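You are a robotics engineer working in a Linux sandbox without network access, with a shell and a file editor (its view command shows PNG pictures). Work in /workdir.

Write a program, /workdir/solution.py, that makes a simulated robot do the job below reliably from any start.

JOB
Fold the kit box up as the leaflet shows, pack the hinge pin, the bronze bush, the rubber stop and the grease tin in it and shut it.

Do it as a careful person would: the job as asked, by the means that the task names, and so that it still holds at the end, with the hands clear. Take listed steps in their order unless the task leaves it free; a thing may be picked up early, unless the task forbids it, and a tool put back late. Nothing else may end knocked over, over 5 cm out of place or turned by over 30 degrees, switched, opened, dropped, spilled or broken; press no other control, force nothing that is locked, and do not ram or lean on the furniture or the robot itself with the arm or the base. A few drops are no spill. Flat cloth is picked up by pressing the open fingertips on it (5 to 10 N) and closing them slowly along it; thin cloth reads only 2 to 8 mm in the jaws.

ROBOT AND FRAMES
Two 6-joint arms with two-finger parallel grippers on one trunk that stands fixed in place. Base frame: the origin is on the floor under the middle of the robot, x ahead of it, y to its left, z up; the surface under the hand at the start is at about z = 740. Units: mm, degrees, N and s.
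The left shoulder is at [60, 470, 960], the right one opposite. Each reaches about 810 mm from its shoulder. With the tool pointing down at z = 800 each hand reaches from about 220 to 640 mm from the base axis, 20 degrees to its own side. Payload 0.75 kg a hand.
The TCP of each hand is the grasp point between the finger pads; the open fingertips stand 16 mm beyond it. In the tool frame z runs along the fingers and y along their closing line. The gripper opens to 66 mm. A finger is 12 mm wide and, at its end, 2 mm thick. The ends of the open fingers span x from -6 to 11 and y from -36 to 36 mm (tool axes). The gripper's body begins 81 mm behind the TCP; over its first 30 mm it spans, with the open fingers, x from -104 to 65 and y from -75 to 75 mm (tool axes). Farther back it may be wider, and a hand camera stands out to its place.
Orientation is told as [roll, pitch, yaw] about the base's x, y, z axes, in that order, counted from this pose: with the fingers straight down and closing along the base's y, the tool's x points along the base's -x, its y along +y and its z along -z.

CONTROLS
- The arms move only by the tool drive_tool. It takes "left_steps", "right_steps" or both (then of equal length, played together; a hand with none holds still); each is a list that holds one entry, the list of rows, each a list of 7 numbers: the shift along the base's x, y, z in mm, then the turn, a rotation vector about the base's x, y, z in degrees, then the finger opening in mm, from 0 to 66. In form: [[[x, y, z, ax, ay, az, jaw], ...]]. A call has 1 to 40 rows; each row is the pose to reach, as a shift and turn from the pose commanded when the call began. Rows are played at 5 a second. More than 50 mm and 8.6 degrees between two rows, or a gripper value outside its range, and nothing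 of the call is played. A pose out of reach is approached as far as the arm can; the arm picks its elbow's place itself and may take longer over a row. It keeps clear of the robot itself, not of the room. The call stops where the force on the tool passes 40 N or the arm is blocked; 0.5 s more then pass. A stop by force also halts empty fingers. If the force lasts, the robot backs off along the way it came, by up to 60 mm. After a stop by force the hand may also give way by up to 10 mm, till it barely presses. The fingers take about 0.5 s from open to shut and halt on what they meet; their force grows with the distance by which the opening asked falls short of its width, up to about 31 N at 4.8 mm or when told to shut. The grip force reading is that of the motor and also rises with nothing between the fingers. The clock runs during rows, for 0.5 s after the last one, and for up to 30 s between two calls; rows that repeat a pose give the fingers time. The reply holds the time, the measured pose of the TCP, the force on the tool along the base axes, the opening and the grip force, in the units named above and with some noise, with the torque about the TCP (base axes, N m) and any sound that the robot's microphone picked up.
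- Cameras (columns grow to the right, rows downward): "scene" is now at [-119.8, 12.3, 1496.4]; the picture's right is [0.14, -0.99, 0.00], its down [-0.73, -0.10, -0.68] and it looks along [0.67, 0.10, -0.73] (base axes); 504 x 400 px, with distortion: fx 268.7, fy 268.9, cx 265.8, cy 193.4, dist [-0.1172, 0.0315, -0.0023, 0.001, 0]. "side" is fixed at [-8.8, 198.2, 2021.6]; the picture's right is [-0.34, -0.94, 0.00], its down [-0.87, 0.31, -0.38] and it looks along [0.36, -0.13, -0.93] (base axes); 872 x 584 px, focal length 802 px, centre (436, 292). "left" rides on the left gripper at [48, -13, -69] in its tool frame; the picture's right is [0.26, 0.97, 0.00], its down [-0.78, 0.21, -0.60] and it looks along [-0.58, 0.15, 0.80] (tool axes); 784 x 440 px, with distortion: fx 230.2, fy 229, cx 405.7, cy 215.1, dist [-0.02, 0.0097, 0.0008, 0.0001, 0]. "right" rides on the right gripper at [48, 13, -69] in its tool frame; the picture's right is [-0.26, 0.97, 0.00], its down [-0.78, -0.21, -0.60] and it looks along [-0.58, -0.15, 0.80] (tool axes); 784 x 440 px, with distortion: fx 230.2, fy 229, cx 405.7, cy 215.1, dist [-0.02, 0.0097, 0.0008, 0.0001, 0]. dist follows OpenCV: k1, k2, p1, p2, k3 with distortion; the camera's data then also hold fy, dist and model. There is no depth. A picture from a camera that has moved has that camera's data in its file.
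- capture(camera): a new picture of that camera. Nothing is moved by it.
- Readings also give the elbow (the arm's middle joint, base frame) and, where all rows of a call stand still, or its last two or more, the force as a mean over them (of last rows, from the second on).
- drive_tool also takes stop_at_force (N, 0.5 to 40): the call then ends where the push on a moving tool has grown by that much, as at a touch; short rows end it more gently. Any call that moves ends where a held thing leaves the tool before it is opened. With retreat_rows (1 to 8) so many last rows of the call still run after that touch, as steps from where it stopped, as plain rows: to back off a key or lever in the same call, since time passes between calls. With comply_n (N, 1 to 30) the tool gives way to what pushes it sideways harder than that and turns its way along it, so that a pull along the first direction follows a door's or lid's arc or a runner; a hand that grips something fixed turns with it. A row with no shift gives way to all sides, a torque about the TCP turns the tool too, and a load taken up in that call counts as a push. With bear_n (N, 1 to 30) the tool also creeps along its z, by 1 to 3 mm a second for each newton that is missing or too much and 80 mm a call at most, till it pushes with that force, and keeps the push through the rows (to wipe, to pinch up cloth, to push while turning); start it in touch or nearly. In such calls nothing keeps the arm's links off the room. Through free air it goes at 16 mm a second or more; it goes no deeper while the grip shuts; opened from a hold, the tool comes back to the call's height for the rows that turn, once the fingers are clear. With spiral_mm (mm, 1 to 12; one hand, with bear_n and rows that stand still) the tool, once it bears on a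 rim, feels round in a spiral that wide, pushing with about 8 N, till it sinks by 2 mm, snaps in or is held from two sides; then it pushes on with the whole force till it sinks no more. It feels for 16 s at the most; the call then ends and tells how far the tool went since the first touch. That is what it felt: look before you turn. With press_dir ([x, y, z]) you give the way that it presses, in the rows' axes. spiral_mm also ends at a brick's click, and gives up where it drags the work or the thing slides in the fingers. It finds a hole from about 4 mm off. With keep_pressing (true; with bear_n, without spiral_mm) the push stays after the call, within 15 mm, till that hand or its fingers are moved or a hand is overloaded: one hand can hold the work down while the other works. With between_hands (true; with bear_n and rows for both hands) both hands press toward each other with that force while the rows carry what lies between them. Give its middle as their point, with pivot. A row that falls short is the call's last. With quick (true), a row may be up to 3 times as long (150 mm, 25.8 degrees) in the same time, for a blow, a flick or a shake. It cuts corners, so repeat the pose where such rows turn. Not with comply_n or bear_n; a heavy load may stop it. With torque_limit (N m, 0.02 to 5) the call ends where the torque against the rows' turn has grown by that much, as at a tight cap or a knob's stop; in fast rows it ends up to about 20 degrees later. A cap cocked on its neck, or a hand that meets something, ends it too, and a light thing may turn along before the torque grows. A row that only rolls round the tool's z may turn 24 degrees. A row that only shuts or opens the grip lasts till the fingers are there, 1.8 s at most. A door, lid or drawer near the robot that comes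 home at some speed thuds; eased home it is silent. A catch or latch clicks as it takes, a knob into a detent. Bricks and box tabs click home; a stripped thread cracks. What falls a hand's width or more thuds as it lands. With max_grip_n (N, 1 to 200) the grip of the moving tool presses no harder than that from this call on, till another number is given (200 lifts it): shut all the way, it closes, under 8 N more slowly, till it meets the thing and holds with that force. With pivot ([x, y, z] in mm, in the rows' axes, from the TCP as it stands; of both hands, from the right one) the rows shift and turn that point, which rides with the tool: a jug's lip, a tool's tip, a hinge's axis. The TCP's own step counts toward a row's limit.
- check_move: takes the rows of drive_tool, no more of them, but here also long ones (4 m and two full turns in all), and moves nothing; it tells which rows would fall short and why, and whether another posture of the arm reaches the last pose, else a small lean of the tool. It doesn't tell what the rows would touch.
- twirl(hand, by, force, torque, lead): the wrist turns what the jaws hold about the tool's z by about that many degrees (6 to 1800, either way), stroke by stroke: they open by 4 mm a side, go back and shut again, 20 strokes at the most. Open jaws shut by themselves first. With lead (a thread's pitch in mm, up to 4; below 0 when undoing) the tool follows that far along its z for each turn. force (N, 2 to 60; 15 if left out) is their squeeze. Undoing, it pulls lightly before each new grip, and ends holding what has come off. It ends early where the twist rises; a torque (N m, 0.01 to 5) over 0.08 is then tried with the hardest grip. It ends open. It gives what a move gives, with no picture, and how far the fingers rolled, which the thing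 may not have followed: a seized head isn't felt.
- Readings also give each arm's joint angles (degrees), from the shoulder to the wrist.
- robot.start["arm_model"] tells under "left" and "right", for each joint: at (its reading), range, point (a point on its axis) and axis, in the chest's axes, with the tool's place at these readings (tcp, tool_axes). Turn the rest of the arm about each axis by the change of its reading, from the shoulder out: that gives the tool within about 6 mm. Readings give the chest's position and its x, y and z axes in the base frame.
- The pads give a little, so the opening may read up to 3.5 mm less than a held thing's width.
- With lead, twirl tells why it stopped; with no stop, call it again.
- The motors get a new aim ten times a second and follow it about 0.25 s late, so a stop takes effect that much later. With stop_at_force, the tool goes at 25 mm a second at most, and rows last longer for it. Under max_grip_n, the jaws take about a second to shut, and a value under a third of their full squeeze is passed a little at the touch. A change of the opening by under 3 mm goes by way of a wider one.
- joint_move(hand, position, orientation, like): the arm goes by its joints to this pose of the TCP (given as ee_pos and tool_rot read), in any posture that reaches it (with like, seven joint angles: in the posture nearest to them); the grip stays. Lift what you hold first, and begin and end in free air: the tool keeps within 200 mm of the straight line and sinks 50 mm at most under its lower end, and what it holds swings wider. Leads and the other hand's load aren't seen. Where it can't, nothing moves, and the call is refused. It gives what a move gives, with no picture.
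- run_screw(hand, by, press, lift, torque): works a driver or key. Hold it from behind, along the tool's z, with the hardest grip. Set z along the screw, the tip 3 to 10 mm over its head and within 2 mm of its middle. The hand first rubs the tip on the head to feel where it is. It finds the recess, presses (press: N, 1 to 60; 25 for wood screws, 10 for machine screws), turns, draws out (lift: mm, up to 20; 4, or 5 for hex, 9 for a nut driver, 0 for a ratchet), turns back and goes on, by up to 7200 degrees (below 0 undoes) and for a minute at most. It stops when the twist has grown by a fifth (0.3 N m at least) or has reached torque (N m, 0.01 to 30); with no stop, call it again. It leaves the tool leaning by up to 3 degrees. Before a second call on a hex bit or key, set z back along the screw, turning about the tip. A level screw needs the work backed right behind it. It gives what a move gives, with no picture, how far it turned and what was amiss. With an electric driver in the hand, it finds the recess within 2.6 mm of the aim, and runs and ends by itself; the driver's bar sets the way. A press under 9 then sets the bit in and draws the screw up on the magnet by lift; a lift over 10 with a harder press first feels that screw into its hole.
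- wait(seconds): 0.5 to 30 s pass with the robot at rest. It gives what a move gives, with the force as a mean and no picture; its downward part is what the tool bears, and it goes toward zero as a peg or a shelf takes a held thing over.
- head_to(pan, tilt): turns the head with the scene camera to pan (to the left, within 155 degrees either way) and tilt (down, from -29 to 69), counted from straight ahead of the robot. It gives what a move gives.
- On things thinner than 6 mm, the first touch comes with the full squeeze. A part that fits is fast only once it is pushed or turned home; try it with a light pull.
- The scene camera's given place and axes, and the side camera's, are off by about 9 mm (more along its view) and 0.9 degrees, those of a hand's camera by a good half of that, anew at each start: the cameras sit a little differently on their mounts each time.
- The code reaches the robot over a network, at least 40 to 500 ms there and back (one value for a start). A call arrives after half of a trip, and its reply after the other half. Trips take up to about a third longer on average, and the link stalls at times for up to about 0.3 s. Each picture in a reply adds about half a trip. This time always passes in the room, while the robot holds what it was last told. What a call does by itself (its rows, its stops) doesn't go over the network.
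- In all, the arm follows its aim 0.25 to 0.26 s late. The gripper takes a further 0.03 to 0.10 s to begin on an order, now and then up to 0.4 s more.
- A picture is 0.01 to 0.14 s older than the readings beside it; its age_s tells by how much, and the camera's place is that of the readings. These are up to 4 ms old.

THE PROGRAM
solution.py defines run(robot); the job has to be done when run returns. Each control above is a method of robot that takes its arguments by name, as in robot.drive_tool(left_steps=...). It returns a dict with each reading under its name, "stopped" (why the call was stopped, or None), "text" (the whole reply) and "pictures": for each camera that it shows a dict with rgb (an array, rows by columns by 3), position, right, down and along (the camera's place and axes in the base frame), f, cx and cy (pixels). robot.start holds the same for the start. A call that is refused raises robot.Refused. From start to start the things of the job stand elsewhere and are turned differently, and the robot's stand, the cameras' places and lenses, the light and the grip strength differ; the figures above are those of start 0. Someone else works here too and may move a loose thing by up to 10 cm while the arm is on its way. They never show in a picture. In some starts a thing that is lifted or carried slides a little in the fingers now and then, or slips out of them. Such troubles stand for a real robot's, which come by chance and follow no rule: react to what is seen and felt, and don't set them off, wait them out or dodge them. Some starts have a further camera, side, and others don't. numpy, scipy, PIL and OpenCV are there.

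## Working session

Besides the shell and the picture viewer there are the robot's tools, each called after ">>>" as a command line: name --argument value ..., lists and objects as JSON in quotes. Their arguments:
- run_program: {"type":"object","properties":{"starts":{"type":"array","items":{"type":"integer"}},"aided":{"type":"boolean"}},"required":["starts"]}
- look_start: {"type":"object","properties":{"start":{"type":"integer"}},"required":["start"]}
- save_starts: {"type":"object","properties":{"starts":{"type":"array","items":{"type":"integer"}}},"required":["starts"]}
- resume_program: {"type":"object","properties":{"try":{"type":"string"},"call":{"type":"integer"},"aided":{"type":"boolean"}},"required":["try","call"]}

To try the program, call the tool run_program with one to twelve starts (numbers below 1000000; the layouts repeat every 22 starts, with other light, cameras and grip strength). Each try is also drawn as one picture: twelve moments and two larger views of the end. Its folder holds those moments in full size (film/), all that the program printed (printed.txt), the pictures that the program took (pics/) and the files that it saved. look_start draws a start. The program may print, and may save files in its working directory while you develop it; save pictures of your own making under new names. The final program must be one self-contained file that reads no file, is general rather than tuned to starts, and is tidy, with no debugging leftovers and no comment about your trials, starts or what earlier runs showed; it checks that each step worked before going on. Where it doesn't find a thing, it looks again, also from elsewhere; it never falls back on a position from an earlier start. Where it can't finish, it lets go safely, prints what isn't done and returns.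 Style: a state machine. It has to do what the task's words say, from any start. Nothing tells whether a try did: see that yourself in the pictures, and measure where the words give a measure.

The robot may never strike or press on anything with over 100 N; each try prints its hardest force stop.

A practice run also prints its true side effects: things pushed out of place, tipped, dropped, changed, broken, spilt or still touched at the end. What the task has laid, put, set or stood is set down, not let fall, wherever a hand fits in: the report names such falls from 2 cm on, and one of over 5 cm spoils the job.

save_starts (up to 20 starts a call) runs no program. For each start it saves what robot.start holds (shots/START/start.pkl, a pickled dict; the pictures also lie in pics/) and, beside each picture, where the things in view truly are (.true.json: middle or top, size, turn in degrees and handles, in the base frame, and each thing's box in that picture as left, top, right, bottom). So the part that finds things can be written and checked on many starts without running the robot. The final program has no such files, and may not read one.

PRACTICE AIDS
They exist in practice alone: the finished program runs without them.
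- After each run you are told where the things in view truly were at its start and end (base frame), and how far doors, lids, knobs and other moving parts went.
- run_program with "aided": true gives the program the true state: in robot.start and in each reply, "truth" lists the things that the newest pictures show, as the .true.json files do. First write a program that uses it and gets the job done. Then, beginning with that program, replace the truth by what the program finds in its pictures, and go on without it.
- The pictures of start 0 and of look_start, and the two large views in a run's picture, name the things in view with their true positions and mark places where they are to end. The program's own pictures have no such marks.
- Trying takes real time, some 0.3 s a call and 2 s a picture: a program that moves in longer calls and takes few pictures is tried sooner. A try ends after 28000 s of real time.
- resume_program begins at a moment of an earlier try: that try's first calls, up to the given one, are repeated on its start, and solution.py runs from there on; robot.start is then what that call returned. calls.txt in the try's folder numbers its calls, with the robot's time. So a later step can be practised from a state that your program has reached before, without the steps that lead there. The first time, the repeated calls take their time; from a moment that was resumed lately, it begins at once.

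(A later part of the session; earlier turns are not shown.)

```bash
cd /workdir && sed -n 1480,1940p solution.py
```

```text
            best = max(best, (score, pose), key=lambda entry: entry[0])
        return best[1]

    def hold(self, arm, pose, force=18, against=(0, 0, 0)):
        self.descend(arm, pose, 6)
        self.body.move(arm, [pose.pushing(-3 * UP), pose.pushing(-force * UP + against)], step=4, rest=0)

    @property
    def workplace(self):
        return vec(412, -54 * self.card.hand, -1.5 * self.card.hand)

    def in_place(self):
        return np.abs((self.card.state[:3] - self.workplace) * vec(1.2, 1, 4)).max() < 24

    def drag(self):
        """Slides the card to the workplace with a fingertip of each hand; the one with the longer way presses harder."""
        arms, card, goal = self.body.arms, self.card, self.card.moved(self.workplace)

        def touch(arm, v):
            return arm.eased(Pose(card.at(0, v, 4), leaning(arm, 0, 25, -90), 0))

        spots = {arm: max(choices, key=lambda v: min(12, arm.room(touch(arm, v)), gap_to_plinth(touch(arm, v))))
                 for arm, choices in ((self.lid_arm, (245, 205, 165)), (self.front_arm, (-10, -55, -100)))}
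        self.come_near({arm: touch(arm, spots[arm]) for arm in arms})
        ways = {arm: np.linalg.norm(goal.at(0, v, 0) - card.at(0, v, 0)) for arm, v in spots.items()}
        forces = {arm: 4 + 6 * way / max(ways.values()) for arm, way in ways.items()}
        for arm in arms:
            self.hold(arm, touch(arm, spots[arm]), forces[arm])
        tracks = {arm: [arm.goal] for arm in arms}
        for card.state[:3] in np.linspace(card.state[:3], self.workplace, int(max(ways.values()) / 7) + 3)[1:]:
            for arm, track in tracks.items():
                pose = touch(arm, spots[arm])
                track.append(pose.pushing(forces[arm] * (0.3 * unit(pose.tip - track[-1].tip) - UP)))
        self.body.play(tracks)
        for _ in range(3):
            self.body.play({arm: [arm.goal.pushing(arm.goal.push + 0.7 * arm.force_for(arm.miss() * LEVEL) * LEVEL)] for arm in arms})
        self.withdraw(*arms)

    def slide(self, place):
        """Slides the box by its front wall."""
        arm, stance = self.front_arm, Stance(self.card, "front", 0, -U, 15)
        self.come_near({arm: stance.pose(-3.5, 30, 0, 30)})
        self.descend(arm, arm.eased(stance.pose(-3.5, 30, 0, 30)))
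        self.body.move(arm, [arm.goal.with_jaw(0)], rest=4, max_grip_n=12)
        self.card.state[:3] = place
        self.body.move(arm, [arm.eased(stance.pose(-3.5, 30, 0, 0))], step=10)
        self.body.move(arm, [arm.goal.with_jaw(30)], rest=2, max_grip_n=200)
        self.withdraw(arm)

    def bring_to_place(self):
        if self.locked:
            self.slide(self.workplace)
        else:
            self.drag()

    # ------------------------------------------------------------ folding

    def loosen(self, panel, along, camera):
        """Pinches a flat panel's edge against a finger that presses beyond its crease, and rolls the hand to lift it."""
        arm, body, start, level = self.arm_for(panel), self.body, PANELS[panel].depth - 62, 3.0
        stance = self.stance(arm, panel, along, camera, lambda s: [s.pose(start, -15, roll, 66, -1) for roll in (level, -36)])

        def pinch(inner, roll, span):
            return stance.pose(inner, 3.5, roll, span, -1, push=(0, np.interp(roll, (-36, -15), (-16, -21))))

        self.come_near({arm: pinch(start, level, 66)})
        self.hold(arm, pinch(start, level, 66), 21)
        body.play({arm: [arm.goal.with_jaw(53)] * 4}, max_grip_n=11)
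        inner, span = stance.place(arm.pose, -1)[0], arm.opening
        rolls = np.r_[level - 1, 1, 0, -2:-37:-2.6]
        body.play({arm: [pinch(inner, roll, span - roll ** 2 / 260).with_jaw(38 if roll < 1 else 53) for roll in rolls]})
        body.move(arm, [arm.pose.with_jaw(arm.opening + 6)], max_grip_n=200)
        self.withdraw(arm)

    def overfold(self, panel, along, angle, spot, dwell):
        """Folds a loosened panel far enough over, and for long enough, that it springs back to upright."""
        arm = self.arm_for(panel)
        helper, angles = self.other(arm), np.r_[24:angle - 5:14.5, angle, angle, angle]

        def poses(stance):
            return [stance.pose(stance.panel.depth + 6, 4, 0, 66, 1)] + fold_path(stance, angles, 0)

        stance = self.stance(arm, panel, along, self.own_side(arm), poses, 20)
        self.come_near({helper: self.holding(helper, *spot), arm: poses(stance)[0]})
        path = poses(stance)
        hold = self.steadying(helper, *spot, path, {panel: angle})
        self.hold(helper, hold, against=1.5 * unit((path[6].tip - hold.tip) * LEVEL))
        self.descend(arm, path[0])
        self.body.follow(arm, path[1:], most=20)
        self.body.wait(dwell)
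        self.body.move(arm, fold_path(stance, np.linspace(angle, 0.5 * angle, 6), 0), step=10)
        if "side" in panel:
            self.body.move(arm, [stance.pose(-15, 36, 0, 30, -1), stance.pose(8, 36, 0, 20, -1)], step=8)
        self.withdraw(arm)
        self.withdraw(helper)

    def fold_ear(self, ear, spot, last, dwell):
        arm, poses = self.arm_for(ear), partial(ear_path, first=self.card[ear], last=last)
        helper, camera = self.other(arm), self.own_side(arm)
        stance = self.stance(arm, PANELS[ear].parent, 73 * camera[1], camera, poses, 22)
        self.come_near({arm: poses(stance)[0], helper: self.holding(helper, *spot)})
        path = poses(stance)
        self.hold(helper, self.steadying(helper, *spot, path))
        self.descend(arm, path[0])
        self.body.follow(arm, path[1:])
        self.body.wait(dwell)
        self.body.move(arm, path[:-7:-1], step=10, rest=0)
        self.withdraw(arm)
        self.withdraw(helper)

    def hold_for_front(self):
        """One hand holds the floor down while the other pushes both sides quite upright."""
        arm, helper, stance = self.front_arm, self.lid_arm, Stance(self.card, "front", 0, -U, 0)
        self.come_near({arm: raise_path(stance)[0], helper: self.holding(helper, 0, 50)})
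        self.hold(helper, self.holding(helper, 0, 50), against=self.card.axes @ V * -2)
        for side in (1, -1):
            self.swing({arm: stance.pose(-25, 75, 35, 0, along=128 * side)})
            self.descend(arm, stance.pose(-25, 32, 35, 0, along=128 * side))
            self.body.follow(arm, [stance.pose(-25, 32, 35, 0, along=way * side) for way in (108, 101, 101)])
            self.body.move(arm, [stance.pose(-25, height, 35, 0, along=120 * side) for height in (32, 75)])
        return stance

    def raise_front(self, stance):
        arm, path = self.front_arm, raise_path(stance)
        self.swing({arm: path[0].shifted(75 * UP)})
        self.descend(arm, path[0])
        self.body.follow(arm, path)
        self.body.move(arm, [stance.pose(20, 85, 35, 0), stance.pose(75, 75, 35, 0), stance.pose(80, 110, 35, 66)])
        self.look([arm], [FRONT_RAISED])

    def crease_rim(self, stance):
        arm, path = self.front_arm, brake_path(stance)
        self.body.move(arm, [stance.pose(55, 105, 35, 66), stance.pose(48, 60, 35, 66), path[0].with_jaw(66)])
        self.body.settle(arm)
        self.body.move(arm, path[:1], rest=4)
        self.body.follow(arm, path[1:], only=UP)
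        self.body.wait(5)
        self.body.move(arm, [path[3].pushing(), path[3].pushing().with_jaw(66)], rest=2)
        self.body.move(arm, [stance.pose(45, 100, 10, 66), stance.pose(80, 110, 35, 66)])
        self.look([arm], [RIM_CREASED])

    def roll_front(self, stance):
        arm, body, path = self.front_arm, self.body, roll_path(stance)
        out = np.interp(self.card["front"], (30, 45), (70, 46))
        body.move(arm, [stance.pose(out + 8, 90, 10, 66, 1), stance.pose(out, 10, 10, 66, 1), stance.pose(out - 15, 6, 35, 66, 1)])
        body.settle(arm)
        body.heard = ""
        body.follow(arm, path[:4])
        body.follow(arm, path[4:], only=UP)
        path = lock_path(stance)
        for pose in path + path[2:] * 2:
            if body.heard.count("click") < 2:
                body.follow(arm, [pose])
                body.wait(1)
        if "click" in body.heard:
            self.card.state, self.card.fixed = self.card.folded(FRONT_LOCKED).state, tuple(HELD_BY_TABS)
        body.move(arm, [stance.pose(0, 20, 10, 66), stance.pose(15, 75, 20, 66)], rest=2)

    def lock_front(self):
        self.card.fixed = ()
        stance, card = self.hold_for_front(), self.card
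        for _ in range(3):
            if card["rim"] + card["inner"] < 55:
                (self.crease_rim if card["front"] > 25 else self.raise_front)(stance)
        if card["rim"] + card["inner"] < 55:
            raise Trouble("the rim is not creased")
        self.roll_front(stance)
        self.withdraw(self.front_arm)
        self.withdraw(self.lid_arm)

    def raise_back(self):
        arm, helper = self.lid_arm, self.front_arm
        stance = Stance(self.card, "back", 0, -U, 22)
        approach = partial(flap_approach, stance, *(self.card[crease] for crease in ("back", "lid", "flap")))
        self.come_near({arm: approach()[0], helper: self.holding_inside(helper)})
        self.hold(helper, self.holding_inside(helper), 14)
        self.descend(arm, approach()[0])
        self.body.move(arm, approach()[1:], step=6, rest=3)
        self.body.move(arm, [arm.eased(pose) for pose in hoist_path(stance, self.card["back"])], step=12)
        self.body.wait(10)
        self.body.move(arm, [arm.eased(pose) for pose in flap_path(stance)], step=12)
        self.body.move(arm, [flap_grip(stance, 45, 0, 55), flap_grip(stance, 45, 0, 55, jaw=50)], rest=2)
        self.body.move(arm, [arm.eased(arm.goal.shifted(-40 * arm.goal.axes[:, 2]))])
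        self.swing({arm: watching(arm)})
        self.withdraw(helper)

    # ------------------------------------------------------------ carrying parts

    def clearance(self, arm, pose, things):
        """The room, in mm, that a hand coming down on a pose leaves to the card, other things and the arm's limits."""
        room = min(arm.room(pose), arm.room(pose.shifted(30 * UP)))
        if room < 5:
            return room - 50
        fingers, palm = hand_points(pose)
        palm = np.vstack([palm + UP * height for height in (0, 30, 60, 90)])
        return min(*gaps_to_card(fingers[fingers[:, 2] > TABLE + 18], self.card).values(), things.query(fingers)[0].min() - 2,
                   min(gaps_to_card(palm, self.card).values()) - 12, things.query(palm, distance_upper_bound=30)[0].min() - 12,
                   gap_to_plinth(pose) - 15, palm[:, 2].min() - TABLE - 15, 2 * room - 4, 12) + min(room, 40) / 40

    def plan_carry(self, part, target, headings):
        """The arm, its hand's (heading, lean, roll) at the part and at the target, and the width in the jaws; or None."""
        things = cKDTree(np.vstack([self.part_points(but=part), self.leaflet]))
        leans, rolls = (0, 10, -10, 20, -20, 30, -30, 38, -38, 46), (0, 13, -13, 26, -26) if part.width < 20 else (0,)
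        arms = sorted(self.body.arms, key=lambda arm: np.linalg.norm(arm.shoulder - part.middle))
        best, plan = -8, None
        for arm, lean, roll in product(arms, leans, rolls):
            cost = abs(lean) / 8 + abs(roll) / 3
            if 12 - cost > best:
                pick = max((self.clearance(arm, grasping(part.middle, heading, lean, roll, self.gape(part, width)), things)
                            - (width - part.width) / 3, heading, width) for heading, width in part.holds())
                put = max((self.clearance(arm, grasping(target, heading, lean, roll, pick[2] + 10), things), heading)
                          for heading in headings)
                if min(pick[0], put[0]) - cost > best:
                    best, plan = min(pick[0], put[0]) - cost, Carry(arm, (pick[1], lean, roll), (put[1], lean, roll), pick[2])
        return plan

    def gape(self, part, width):
        return min(66, width + (14 if self.in_box(part.middle) else 28))

    def pick_up(self, part, plan):
        """Looks at a part from close by and takes it. `plan` gives the way to carry it from where it lies."""
        body, carry = self.body, plan()
        if not carry:
            part.lose()
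            raise Trouble(f"the {part.name} is out of reach")
        arm, seen = carry.arm, part.middle
        self.swing({arm: arm.eased(grasping(part.middle + 70 * UP, *carry.pick, 66))})
        if not self.spot(part, [self.view(arm)], 0.6, trust=0.2):
            part.lose()
        carry = part.middle is not None and np.linalg.norm(part.middle - seen) < 20 and plan()
        if not carry or carry.arm is not arm:
            raise Trouble(f"the {part.name} is not where it was")
        wide, grip = (grasping(part.middle, *carry.pick, jaw) for jaw in (self.gape(part, carry.width), carry.width))
        self.swing({arm: arm.eased(wide.shifted(55 * UP))})
        body.move(arm, [wide], step=10)
        body.settle(arm)
        body.move(arm, [wide.pushing(-2 * UP), grip.pushing(-3 * UP).with_jaw(0)], rest=3)
        if arm.opening < LEAST_HOLD:
            part.lose()
            raise Trouble(f"the fingers missed the {part.name}")
        body.load = Load(part, arm, grip.with_jaw(0))
        body.move(arm, [arm.eased(body.load.origin.shifted(20 * UP))], step=8, rest=0)
        return carry

    def set_down(self, pose):
        """Lowers what is carried till it stands, opens the fingers a little and lifts them away."""
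        body, (part, arm, _) = self.body, self.body.load
        body.settle(arm)
        body.move(arm, [pose.pushing(-2 * UP)], step=4)
        if arm.opening < LEAST_HOLD:
            raise Trouble(f"the {part.name} has left the fingers")
        body.load = None
        body.move(arm, [pose.with_jaw(min(66, arm.opening + 12))], rest=2)
        body.move(arm, [arm.eased(arm.goal.shifted(UP * height)) for height in (30, 75)], step=12, rest=0)
        body.move(arm, [arm.goal.with_jaw(66)], rest=2)

    def carry(self, part, target, headings):
        """Picks a part up, sets it down with its middle at `target` and looks whether it lies there."""
        arm, pick, put, width = self.pick_up(part, partial(self.plan_carry, part, target, headings))
        down = grasping(target, *put, width).with_jaw(0)
        self.swing({arm: down.shifted(12 * UP)})
        self.set_down(down)
        part.middle, part.heading = target, part.heading + put[0] - pick[0]
        if not self.spot(part, [self.view(arm)], 0.35, reach=25):
            part.middle = None
            raise Trouble(f"the {part.name} is not where it was set down")

    def workplace_gap(self, points):
        """How far points lie from where the card is to be slid and folded."""
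        here = self.card.state[:3]
        taken = [self.card.moved(here + part * (self.workplace - here)).surface() for part in np.linspace(0.15, 1, 6)]
        taken.append(block((-20, 20), (-215, 340), (0, 0)) @ self.card.moved(self.workplace).axes.T + self.workplace)
        return cKDTree(np.vstack(taken)[:, :2]).query(points[:, :2])[0]

    def in_the_way(self):
        return [part for part in self.loose_parts if self.workplace_gap(part.points()).min() < 12]

    def set_aside(self, part):
        spots = block((370, 540), (300, 450), (TABLE + PART_MIDDLE,) * 2, spacing=15) * vec(1, np.sign(part.middle[1]), 1)
        things = np.vstack([self.part_points(but=part), self.leaflet])
        free = np.minimum(self.workplace_gap(spots), cdist(spots, things).min(1)) - part.length / 2
        spot = spots[np.argmax(np.minimum(free, 40) - np.linalg.norm(spots - part.middle, axis=1) / 20)]
        self.carry(part, spot, range(0, 360, 20))

    def make_room(self):
        self.set_aside(self.in_the_way()[0])

    def beside_box(self, part):
        return not self.in_box(part.middle) and cdist(part.points()[:, :2], self.card.surface()[:, :2]).min() < 100

    def fetch_out(self, part):
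        """Slides the box away from a part that lies too close to it, and sets the part down farther out."""
        u, v, _ = self.card.local(part.middle)
        self.slide(self.workplace + self.card.axes @ vec(-45 * np.sign(u), 70 if v < -76 else -90, 0))
        self.watch(())
        self.set_aside(part)

    def pack(self, part):
        target = self.card.at(part.spot[0], part.spot[1] * self.card.hand, 3 + PART_MIDDLE)
        headings = self.card.state[2] + np.arange(0, 360, 180 if part.length > 60 else 20)
        if self.beside_box(part) and not self.plan_carry(part, target, headings):
            self.fetch_out(part)
        else:
            self.carry(part, target, headings)
            part.packed = self.in_box(part.middle)

    # ------------------------------------------------------------ shutting

    def flap_is_inside(self):
        _, v, height = self.card.local(self.card.point("flap", 0, 308.5))
        return v > -76 and height < 47

    def looks_shut(self, views):
        """Whether the views bear out the shut box, and better than one whose lid stands a little open."""
        shut, *ajar = (track(views, self.card.folded({**LID_SHUT, **gap}).stiffened()) for gap in ({}, {"lid": 90}, LID_AJAR))
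        return shut.sure and all(shut.evidence > sighting.evidence for sighting in ajar)

    def lower_lid(self, back, front):
        """One hand stops the box from sliding; the other stands the back wall up and folds the lid most of the way."""
        arm, helper = self.lid_arm, self.front_arm
        self.come_near({helper: front.pose(12, 38, 55, 0)})
        self.descend(helper, front.pose(12, 38, 55, 0))
        self.body.move(helper, [front.pose(2, 38, 55, 0)], step=4)
        self.swing({arm: back.pose(200, 170, 70, 66, -1)})
        self.body.go(arm, back.pose(190, 120, 70, 66, -1))
        self.body.move(arm, [back.pose(120, 76, 70, 66, -1)])
        self.body.settle(arm)
        self.body.follow(arm, [lid_push(back, wall, lid, push=(-force, 0)) for wall, lid, force in (
            (47, 5, 0), (58, 8, 1), (70, 12, 1.5), (81, 16, 2), (90, 25, 3), (90, 38, 3), (90, 50, 3), (90, 60, 3), (90, 68, 3))], most=5)
        self.look([helper], [{"back": 90, "lid": 65}])

    def tuck_flap(self, back, front):
        arm, helper = self.lid_arm, self.front_arm
        self.body.move(helper, [front.pose(32, 58, 55, 0), front.pose(32, 105, 55, 0), flap_push(front, 68, 25)])
        self.body.settle(helper)
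        self.body.follow(helper, [flap_push(front, 68, flap) for flap in (55, 75, 95, 110, 110)], most=9)
        self.body.play({helper: [flap_push(front, lid, 178 - lid).pushing(helper.goal.push) for lid in (70, 72, 74, 76, 78, 78)],
                        arm: [lid_push(back, 90, lid).pushing(arm.goal.push) for lid in (70, 72, 74, 76, 78, 81)]})
        self.body.move(helper, [front.pose(10, 62, 55, 0), front.pose(10, 100, 45, 0), front.pose(-25, 95, 35, 0)], step=8)
        self.body.move(arm, [lid_push(back, 90, 84, push=(-3, -1))], step=4)

    def shut(self):
        arm, helper = self.lid_arm, self.front_arm
        back, front = (Stance(self.card, panel, 0, -U, 0) for panel in ("back", "front"))
        ajar = self.flap_is_inside()
        if ajar:
            self.come_near({helper: front.pose(-25, 70, 35, 0)})
            self.descend(helper, front.pose(-25, 95, 35, 0))
        else:
            self.lower_lid(back, front)
            self.tuck_flap(back, front)
        self.body.follow(helper, [front.pose(-25, height, 35, 0) for height in (70, 60, 54, 52.5)], only=UP)
        self.body.wait(15)
        if not ajar:
            self.body.move(arm, [back.pose(15, 50, 20, 66, 1), back.pose(50, 90, 20, 66, 1)], step=6)
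            self.withdraw(arm)
        self.withdraw(helper)


# ---------------------------------------------------------------- the state machine

State = namedtuple("State", "goal reached act tries needs expected", defaults=((), ()))

PINCHES = {"far side": (-60, -V, 15), "near side": (-15, -V, 15), "inner": (0, -U, 8),
           "far wing": (30, V, 17), "near wing": (15, V, 17), "flap": (0, -U, 17)}
EARS = {"near back ear": ((10, 10), 163, 4, 90), "far back ear": ((-10, 10), 163, 4, 90),
        "near front ear": ((0, 10), 155, 0.5, 78), "far front ear": ((0, 10), 155, 0.5, 78)}


def work_states(job):
    """The states in their order. `needs` are states that must still hold, `expected` the folds that acting may leave."""
    found = State("parts found", lambda: all(part.middle is not None for part in job.parts), job.search, 3)
    placed = State("box within reach", job.in_place, job.bring_to_place, 6)
    ready = (found, State("room made for folding", lambda: not job.in_the_way(), job.make_room, 10), placed)

    def loosened(panel, slack=0):
        *how, least = PINCHES[panel]
        return State(f"{panel} loosened", lambda: job.card.slope(panel) > least - slack, partial(job.loosen, panel, *how), 7,
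                     ready, [{panel: least + 4}])

    def side_up(end, spot):
        side = f"{end} side"
        return State(f"{side} up", lambda: job.card[side] > 70, partial(job.overfold, side, -15, 154, spot, 12), 4,
                     (*ready, loosened(side, 4)), [{side: 82, f"{end} front ear": -30, f"{end} back ear": -30}])

    def ear_in(ear):
        *how, least = EARS[ear]
        return State(f"{ear} in", lambda: job.card[ear] > least, partial(job.fold_ear, ear, *how), 4, ready, [{ear: least + 8}])

    def wing_in(wing, spot):
        return State(f"{wing} in", lambda: job.card[wing] > 89, partial(job.overfold, wing, 20, 160, spot, 10), 4,
                     (*ready, loosened(wing, 4)), [{wing: 97}])

    def packed(part):
        return State(f"{part.name} packed", lambda: part.packed, partial(job.pack, part), 10, (found, placed))

    def back_up(least_flap):
        return State("back wall up and flap in", lambda: job.card["back"] > 25 and job.card["flap"] > least_flap, job.raise_back, 4,
                     (*ready, loosened("flap", 4)), BACK_RAISED)

    return [State("card found", lambda: job.card_seen, job.survey, 3),
            *map(loosened, PINCHES),
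            side_up("near", (45, 35)), side_up("far", (-40, 35)),
            *map(ear_in, EARS),
            State("front wall locked", lambda: job.locked, job.lock_front, 4, (*ready, loosened("inner", 4)), [FRONT_SPRUNG, RIM_CREASED]),
            wing_in("near wing", (40, 150)), wing_in("far wing", (-30, 150)),
            back_up(38),
            *map(packed, job.parts),
            State("lid shut", lambda: job.seen_shut, job.shut, 4, (placed, back_up(0)), [LID_SHUT, LID_AJAR, LID_SPRUNG])]


class Machine:
    """Goes round check, act and look until the last state's goal is seen; trouble leads by way of letting go."""

    def __init__(self, robot):
        self.job, self.refused = Job(robot), robot.Refused
        self.states, self.tries, self.mishaps = work_states(self.job), Counter(), 0
        self.state = self.states[0]

    def check(self):
        while self.states and self.states[0].reached():
            self.states.pop(0)
        if not self.states:
            return None
        for self.state in (*self.states[0].needs, self.states[0]):
            if not self.state.reached():
                break
            del self.tries[self.state.goal]
        self.tries[self.state.goal] += 1
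        return self.act if self.tries[self.state.goal] <= self.state.tries else self.give_up

    def act(self):
        self.state.act()
        return self.look

    def look(self):
        self.job.watch(self.state.expected)
        self.mishaps = 0
        return self.check

    def let_go(self):
        self.job.let_go()
        return self.look

    def give_up(self):
        print("Not done:", ", ".join(state.goal for state in self.states))

    def run(self):
        phase = self.check
        while phase:
            try:
                phase = phase()
            except (Trouble, self.refused) as trouble:
                print(f"{self.state.goal}: {trouble}")
                self.mishaps += 1
                phase = self.let_go if self.mishaps < 5 else self.give_up


def run(robot):
    Machine(robot).run()
```

```bash
cd /workdir && ls; ls *.png 2>/dev/null | head -30; ls runs | head -20; find . -iname '*leaf*' | head; for s in 058_start56 059_start67 059_start74; do grep -n -B3 -A2 -i "limit\|stopped" runs/$s/calls.txt | cut -c1-260 | head -12; done
```

```text
__pycache__
bak
build.sh
exp
final.sh
lib.py
nt.sh
pics
runs
shots
sm.sh
solution.py
src
start0
sub.py
vw.py
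003_start0
004_start0
004_start6
004_start9
005_start10
006_start10
007_start13
008_start13
009_start13
010_start13
011_start13
012_start13
013_start13
014_start13
015_start13
016_start13
017_start13
017_start15
017_start7
018_start13
./pics/leaf.png
```

View /workdir/pics/leaf.png

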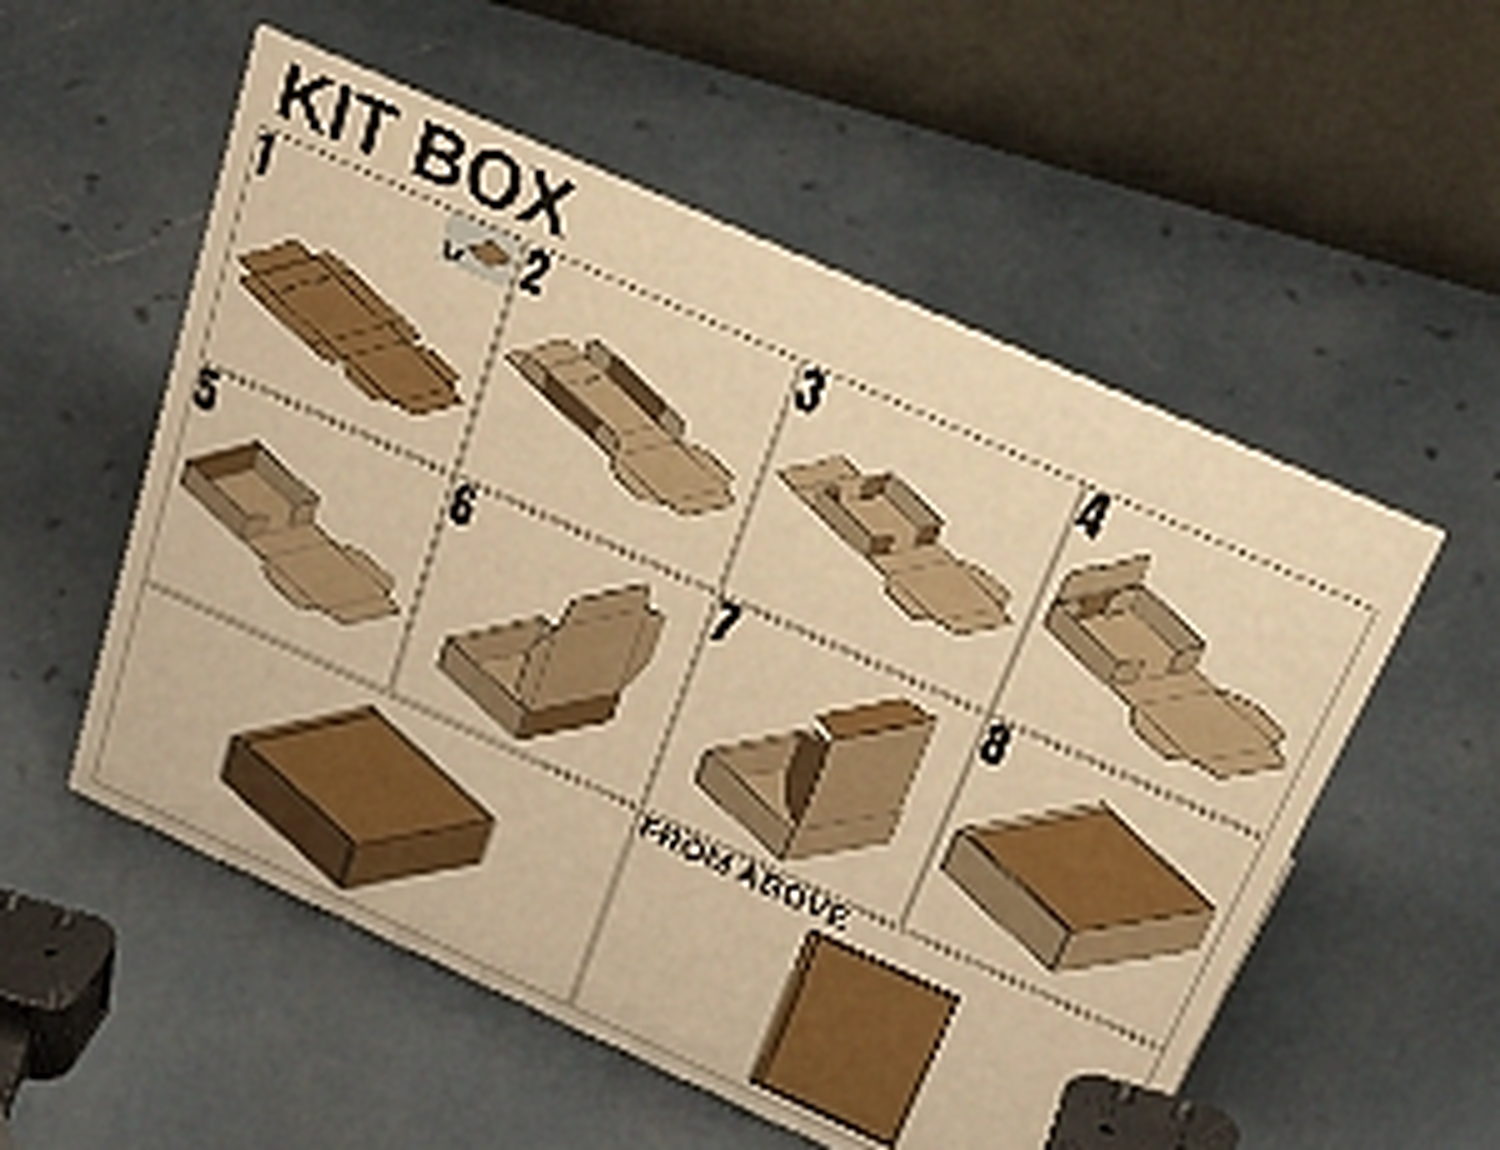

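```bash
cd /workdir; head -5 runs/059_start67/calls.txt; ls runs/059_start67
```

```text
1 1.9 s joint_move
2 4.2 s joint_move
3 5.7 s head_to
4 6.2 s capture
5 10.2 s drive_tool
calls.txt
film
film.png
pics
printed.txt
solution.py
```

```bash
cd /workdir && cp solution.py bak/solution_059.py
cat build.sh final.sh sub.py; wc -l src/*; cat exp/dev.py exp/full.py; grep -n "DEV" src/*; ls runs | tail -62 | tr '\n' ' '
```

```text
#!/bin/bash
# ./build.sh exp/eN.py [runs/NNN_startS mark] : practice build (optionally to resume at a mark);  lib.py is for offline use
cd /workdir
(cat src/*.py exp/dev.py; echo "OFFLINE=True") > lib.py
[ -n "$1" ] && cat src/*.py exp/dev.py $1 > solution.py
[ -n "$2" ] && python3 - "$2" "$3" <<'P'
import sys,pickle,base64
n,s=pickle.load(open(sys.argv[1]+'/marks.pkl','rb'))[sys.argv[2]]
open('solution.py','a').write(f"\nRESUME={base64.b64encode(pickle.dumps((sys.argv[2],n,s)))!r}\n"); print('resume at call',n)
P
python3 -m py_compile solution.py
#!/bin/bash
# clean build
cd /workdir; cat src/*.py | grep -v '# DEV$' > solution.py; python3 -m py_compile solution.py; grep -nE "note\(|SPY|\.say|brief|DEV" solution.py; wc solution.py
def sub(f,a,b):
    s=open(f).read(); assert a in s,a; open(f,'w').write(s.replace(a,b))
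def between(f,a,b,new):
    s=open(f).read(); i=s.index(a); k=s.index(b,i+1) if b else len(s); open(f,'w').write(s[:i]+new+s[k:])
   56 src/00_head.py
  258 src/10_arm.py
  197 src/20_card.py
   55 src/22_parts.py
   67 src/25_room.py
  210 src/30_sight.py
  119 src/32_track.py
  108 src/33_find.py
  146 src/35_moves.py
  658 src/40_job.py
  104 src/50_states.py
 1978 total


import pickle, time, traceback
np.set_printoptions(suppress=True, linewidth=220, precision=1)
_NOTES = []
def note(*a):
    _NOTES.append(" ".join(f"{x:.1f}" if isinstance(x, float) else str(x) for x in a))
    if globals().get("OFFLINE"): print(_NOTES[-1])
class Spy:
    def __init__(s, robot):
        s._r = robot; s.start = robot.start; s.Refused = robot.Refused; s.log = []; s.true = {}; s.n = 0; s.calls = []; s.abort = True; s.marks = {}; s.t = 0; s._eat(robot.start)
        global SPY; SPY = s
        if globals().get("RESUME"):
            dummy = dict(position=np.zeros(3), right=vec(1, 0, 0), down=vec(0, 1, 0), along=UP)
            s.start = dict(s.start if "left_ee_pos" in s.start else robot.wait(seconds=0.5), pictures=dict(left=dummy, right=dummy))
    def _eat(s, r):
        s.fresh = {t["name"]: t for t in r.get("truth") or []}; s.true.update(s.fresh)
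    def __getattr__(s, k):
        def f(**kw):
            r = getattr(s._r, k)(**kw); s.n += 1; s._eat(r); s.last = r; s.t = r.get('t', s.t)
            if k != "check_move":
                for l in r["text"].split("\n"):
                    if not l.startswith(("t:", "left_", "right_", "chest", "head", "taken", "stops so far", "left joints allow", "right joints allow")): note("  . " * ("left the tool" in l) + f"!{s.n}:", l.replace("; the commanded pose is now the measured one", "")[:160])
            return r
        return f
    def angles(s, hand=1):
        out = {}
        for n, t in s.fresh.items():
            if "now" in t:
                n = n[8:].replace("left", "near" if hand > 0 else "far").replace("right", "far" if hand > 0 else "near").replace("lid wing", "wing").replace("lid flap", "flap").replace("wall top", "rim").replace(" wall", "")
                out[n] = t["now"]
        return out
    def tell(s, hand=1):
        b = s.fresh.get("kit box", {})
        return f"#{s.n} box {b.get('centre')} {b.get('yaw')} tilt {b.get('tilt')} " + " ".join(f"{k}={v:.0f}" for k, v in sorted(s.angles(hand).items()) if abs(v) > 1.5)
    def shot(s, j, camera, picture):
        c = j.card
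        if not s.log or s.log[-1]["n"] != s.n - 1: s.looks = s.__dict__.get("looks", -1) + 1; s.batch = {}
        s.batch.update(s.fresh)
        s.log.append(dict(camera=camera, data={k: v for k, v in picture.items() if k != "rgb"}, n=s.n, true=dict(s.fresh), angles=s.angles(c.hand if c else 1), state=None if c is None else c.state.copy(), hand=c and c.hand, tag=s.__dict__.get("tag"), look=s.__dict__.get("looks", 0), frame_error=j.__dict__.get("frame_error"), scene_error=j.scene_error,
                          arms={a.name: (a.joints, a.opening, a.errors, a.mount_error, a.mount) for a in j.body.arms}))
    def save(s):
        pickle.dump(s.log, open("log.pkl", "wb")); pickle.dump(s.calls, open("calls.pkl", "wb")); open("notes.txt", "w").write("\n".join(_NOTES) + "\n")
def vet(arm, poses, other=None):
    return f"room {min(arm.room(p) for p in poses):.0f} q {arm.solve(poses[0]).round()} plinth {min(gap_to_plinth(p) for p in poses):.0f} table {min(hand_points(p)[1][:,2].min()-TABLE for p in poses):.0f}" + (f" hand {min(gap_between(p, other) for p in poses):.0f}" if other else "")
def mark(job, name):
    """Saves the job's state so that a later try can resume here."""
    def plain(o):
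        if isinstance(o, Arm): return ("Arm", o.name)
        if isinstance(o, list): return ("list", [plain(v) for v in o])
        if isinstance(o, Part): return ("Part", (o.name, o.middle, o.heading, o.packed))
        if isinstance(o, (Pose, Card)): return (type(o).__name__, dict(o.__dict__))
        if isinstance(o, dict): return ("dict", {k: plain(v) for k, v in o.items()})
        return ("", o)
    state = dict(job={k: plain(v) for k, v in job.__dict__.items() if k not in ("robot", "body")},
                 **{a.name: {k: plain(v) for k, v in a.__dict__.items()} for a in job.body.arms})
    SPY.marks[name] = (SPY.n, pickle.dumps(state)); SPY.tag = name
    pickle.dump(SPY.marks, open("marks.pkl", "wb"))
def restore(job, blob=None):
    blob = blob or globals().get("RESUME")
    if not blob: return None
    import base64
    name, SPY.n, state = pickle.loads(base64.b64decode(blob)); state = pickle.loads(state)
    def rich(o):
        kind, v = o
        if kind == "Arm": return getattr(job.body, v)
        if kind == "Part":
            p = next(p for p in job.parts if p.name == v[0]); p.middle, p.heading, p.packed = (*v[1:], False)[:3]; return p
        if kind == "list": return [rich(x) for x in v]
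        if kind == "dict": return {k: rich(x) for k, x in v.items()}
        if kind:
            x = globals()[kind].__new__(globals()[kind]); x.__dict__.update(v); return x
        return v
    for o, key in ((job, "job"), (job.body.left, "left"), (job.body.right, "right")):
        o.__dict__.update({k: rich(v) for k, v in state[key].items()})
    return name
def _say(j, tag, arm, stance):
    note(f"{tag} {stance.place(arm.pose, -1).round()} j{arm.opening:.0f} m{(arm.miss() @ j.card.axes).round()}", SPY.tell(j.card.hand, True))
Job.say = _say
def _brief(j, arm, st):
    o, i = st.place(arm.pose, 1), st.place(arm.pose, -1)
    return f"|{o[0] - st.panel.depth:+.0f} {i[0]:.0f} dh{o[1] - i[1]:.1f} F{arm.force[2]:.0f} "
Job.brief = _brief
def _trace(s, arm):
    st = s.__dict__.get("stance")
    if st and st.panel.name in s.traced: note(f"  . {st.place(arm.pose, 1).round()} j{arm.opening:.0f} m{(arm.miss() @ st.card.axes).round()} p{(arm.goal.push @ st.card.axes).round()}", s.tell(st.card.hand, True))
Spy.traced = ()
Spy.trace = _trace
def _tell(s, hand=1, changes=False):
    b = s.fresh.get("kit box"); a = s.angles(hand); old = s.__dict__.setdefault("told", {})
    show = {k: v for k, v in a.items() if abs(v - (old.get(k, 0) if changes else 0)) > 1.5}; old.update(show if changes else a)
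    short = lambda k: "".join(w[0] for w in k.split()) if " " in k else k
    return f"#{s.n} " + (f"box {b['centre'][0]:.0f},{b['centre'][1]:.0f},{b['yaw']:.0f} " + (f"TILT {b['tilt']} " if b['tilt'] else "") if b else "") + " ".join(f"{short(k)}={v:.0f}" for k, v in sorted(show.items()))
Spy.tell = _tell
CENTRES = {"floor": (0, 0), "front": (0, -101), "rim": (0, -129), "inner": (0, -156.5), "back": (0, 101), "lid": (0, 197), "flap": (0, 288.5)}
for _n, _s in (("near", -1), ("far", 1)): CENTRES.update({_n + " side": (116.2 * _s, 0), _n + " front ear": (116.3 * _s, -103), _n + " back ear": (116.3 * _s, 101), _n + " wing": (105 * _s, 201)})
def true_card(fresh, guess):
    from scipy.optimize import least_squares
    c = guess.folded(); seen = {}
    for n, t in fresh.items():
        if "now" in t or n == "kit box":
            n = n[8:].replace("left", "near" if c.hand > 0 else "far").replace("right", "far" if c.hand > 0 else "near").replace("lid wing", "wing").replace("lid flap", "flap").replace("wall top", "rim").replace(" wall", "") or "floor"
            if "ear" not in n and "wing" not in n: seen[n] = t["centre"]
            if n != "floor": c[n] = t["now"]
    def res(x):
        c.state[:3] = x; f = c.frames()
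        return np.concatenate([(f[n][0] @ vec(*CENTRES[n], 0) + f[n][1] - p)[:2] for n, p in seen.items()] + [(x - guess.state[:3]) * 1e-3])
    res(least_squares(res, guess.state[:3]).x); return c
def to_own(j, x, y, yaw):
    dx, dy, dyaw = j.frame_error
    return np.r_[(turn(UP * dyaw) @ vec(x, y, 0))[:2] + (dx, dy), yaw + dyaw]
def true_parts(j, parts):
    for p in parts:
        t = SPY.true.get(p.name)
        if t:
            x, y, p.heading = to_own(j, *t["centre"][:2], t["yaw"]); p.middle = vec(x, y, t["centre"][2])
def frame_error(j):
    c = true_card(SPY.true, j.card); dyaw = j.card.state[2] - c.state[2]
    j.frame_error = (*(j.card.state[:2] - (turn(UP * dyaw) @ vec(*c.state[:2], 0))[:2]), dyaw)
def _compare(s, j, sightings):
    s.fresh = s.batch; c = true_card(s.batch, j.card); d = j.card.state[:3] - to_own(j, *c.state[:3])
    bad = " ".join(f"{n}:{j.card[n]:.0f}/{c[n]:.0f}" for n in CREASES if abs(j.card[n] - c[n]) > 6)
    if bad or np.abs(d).max() > 2.5 or not any(x.sure for x in sightings): note("SEE", s.looks, d, [(round(x.evidence), int(x.sure)) for x in sightings], bad)
def _compare_part(s, j, p, score):
    t = s.true.get(p.name)
    if t and (p.middle is None or np.linalg.norm(p.middle[:2] - to_own(j, *t["centre"][:2], 0)[:2]) > 13): note("PART", s.looks, p.name, f"{score:.2f}", p.middle, t["centre"])
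Spy.compare = _compare; Spy.compare_part = _compare_part
def short(goal): return "".join(w[:2] for w in goal.split()[:3])
def own(j):
    old = SPY.__dict__.setdefault("owned", {}); show = {k: j.card[k] for k in CREASES if abs(j.card[k] - old.get(k, 0)) > 2.5}; old.update(show)
    return ",".join(f"{x:.0f}" for x in j.card.state[:3]) + " " + " ".join(f"{''.join(w[0] for w in k.split()) if ' ' in k else k}={v:.0f}" for k, v in show.items())
class Practice(Machine):
    def act(m):
        k = short(m.state.goal); i = sum(x[:-1] == k for x in SPY.marks)
        m.job.left_states = len(m.states); mark(m.job, k + str(min(i, 9))); m.at = SPY.n
        if k == UNTIL or (m.state.tries in (3, 4) and m.state.needs and m.tries[m.state.goal] > MOST): note("STOP at", SPY.tag); return None
        return super().act()
    def look(m):
        r = super().look(); note(f"== {SPY.tag}@{m.at}", own(m.job)); SPY.save(); return r
    def give_up(m): note("GAVE UP", m.state.goal)
def run(robot):
    m = Practice(Spy(robot)); j = m.job; t0 = time.time()
    try:
        if restore(j): m.states = m.states[-j.left_states:]; j.body.wait(0.5); j.leaflet = find_leaflet(j.view())
        m.run(); j.left_states = 1; mark(j, "end0"); j.body.wait(10); j.picture("scene")
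        note("END", "DONE" * (not m.states), f"t={SPY.t:.0f} real={time.time() - t0:.0f}", SPY.tell(j.card.hand))
    except Exception: note(traceback.format_exc(limit=-3)[-400:])
    finally: SPY.save()
def wrap(degrees, period=360): return (degrees + period / 2) % period - period / 2
UNTIL = None; MOST = 2
src/10_arm.py:69:        self.force = np.array(reply.get(self.name + "_mean force", reply[self.name + "_ft_force"]))  # DEV
src/10_arm.py:184:        SPY.calls.append({a.name: dict(n=SPY.n, t=reply["t"], q=a.joints, aim=a.aim, cmd=a.solve(a.command), s=a.sliding, F=a.force, T=reply[a.name + '_ft_torque'], P=(a.command.tip, a.command.axes), lag=a.lag.copy(), jaw=a.opening) for a in self.arms})  # DEV
src/10_arm.py:243:            SPY.trace(arm)  # DEV
src/30_sight.py:205:    for a, b, w in rows: note("cal", (a @ found - b).round(1), round((a @ found - b) @ w @ (a @ found - b), 1))  # DEV
src/40_job.py:58:        SPY.shot(self, camera, picture)  # DEV
src/40_job.py:100:        note(counts, self.card.state[:3], [(a.errors, a.mount_error, a.lag) for a in arms], SPY.tell())  # DEV
src/40_job.py:107:        frame_error(self)  # DEV
src/40_job.py:125:        SPY.compare(self, sightings)  # DEV
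src/40_job.py:145:        SPY.compare_part(self, part, best)  # DEV
src/40_job.py:340:        t = self.brief(arm, stance)  # DEV
src/40_job.py:342:        t += self.brief(arm, stance)  # DEV
src/40_job.py:346:        note("  .", stance.lean, t, arm.opening)  # DEV
src/40_job.py:363:        SPY.stance = stance  # DEV
src/40_job.py:367:        self.say(f"over {stance.lean}", arm, stance)  # DEV
src/40_job.py:382:        SPY.stance = stance  # DEV
src/40_job.py:385:        self.say(f"ear {stance.lean}", arm, stance)  # DEV
src/40_job.py:395:        SPY.stance = None  # DEV
src/40_job.py:401:        SPY.stance = stance  # DEV
src/40_job.py:408:        self.say("stood", arm, stance)  # DEV
src/40_job.py:412:        self.say("raised", arm, stance)  # DEV
src/40_job.py:419:        self.say("  . shut", arm, stance)  # DEV
src/40_job.py:422:        self.say("dwelt", arm, stance)  # DEV
src/40_job.py:426:        self.say("free", arm, stance)  # DEV
src/40_job.py:436:        self.say("rolled", arm, stance)  # DEV
src/40_job.py:444:        self.say("locked", arm, stance)  # DEV
src/40_job.py:465:        SPY.stance = stance  # DEV
src/40_job.py:468:        self.say(f"gripped {stance.lean}", arm, stance)  # DEV
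src/40_job.py:471:        self.say("top", arm, stance)  # DEV
src/40_job.py:473:        self.say("flap", arm, stance)  # DEV
src/40_job.py:530:        note("grasp", arm.name, vec(*carry.pick), vec(*carry.put), carry.width, arm.opening)  # DEV
src/40_job.py:531:        note("  . tips", arm.pose.tip[2] - TABLE, arm.force)  # DEV
src/40_job.py:610:        note("shut?", [(round(s.evidence), int(s.sure)) for s in (shut, *ajar)])  # DEV
src/40_job.py:623:        SPY.stance = back  # DEV
src/40_job.py:627:        self.say("lowered", arm, back)  # DEV
src/40_job.py:631:        SPY.stance = front  # DEV
src/40_job.py:635:        self.say("bent", helper, front)  # DEV
src/40_job.py:638:        self.say("tucked", helper, front)  # DEV
src/40_job.py:654:        self.say("pressed", helper, front)  # DEV
src/50_states.py:98:                note("TROUBLE", str(trouble)[:90])  # DEV
054_start33 054_start34 054_start35 054_start36 054_start37 054_start38 054_start39 054_start40 054_start41 054_start42 054_start43 055_start23 055_start27 055_start34 055_start36 055_start38 055_start41 056_start22 056_start23 056_start24 056_start26 056_start27 056_start28 056_start33 056_start34 056_start36 057_start44 057_start45 057_start46 057_start47 057_start48 057_start49 057_start50 057_start51 057_start52 057_start53 057_start54 057_start55 058_start53 058_start56 058_start57 058_start58 058_start59 058_start60 058_start61 058_start62 058_start63 058_start64 058_start65 058_start66 059_start67 059_start68 059_start69 059_start70 059_start71 059_start72 059_start73 059_start74 059_start75 059_start76 059_start77 059_start78 
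```

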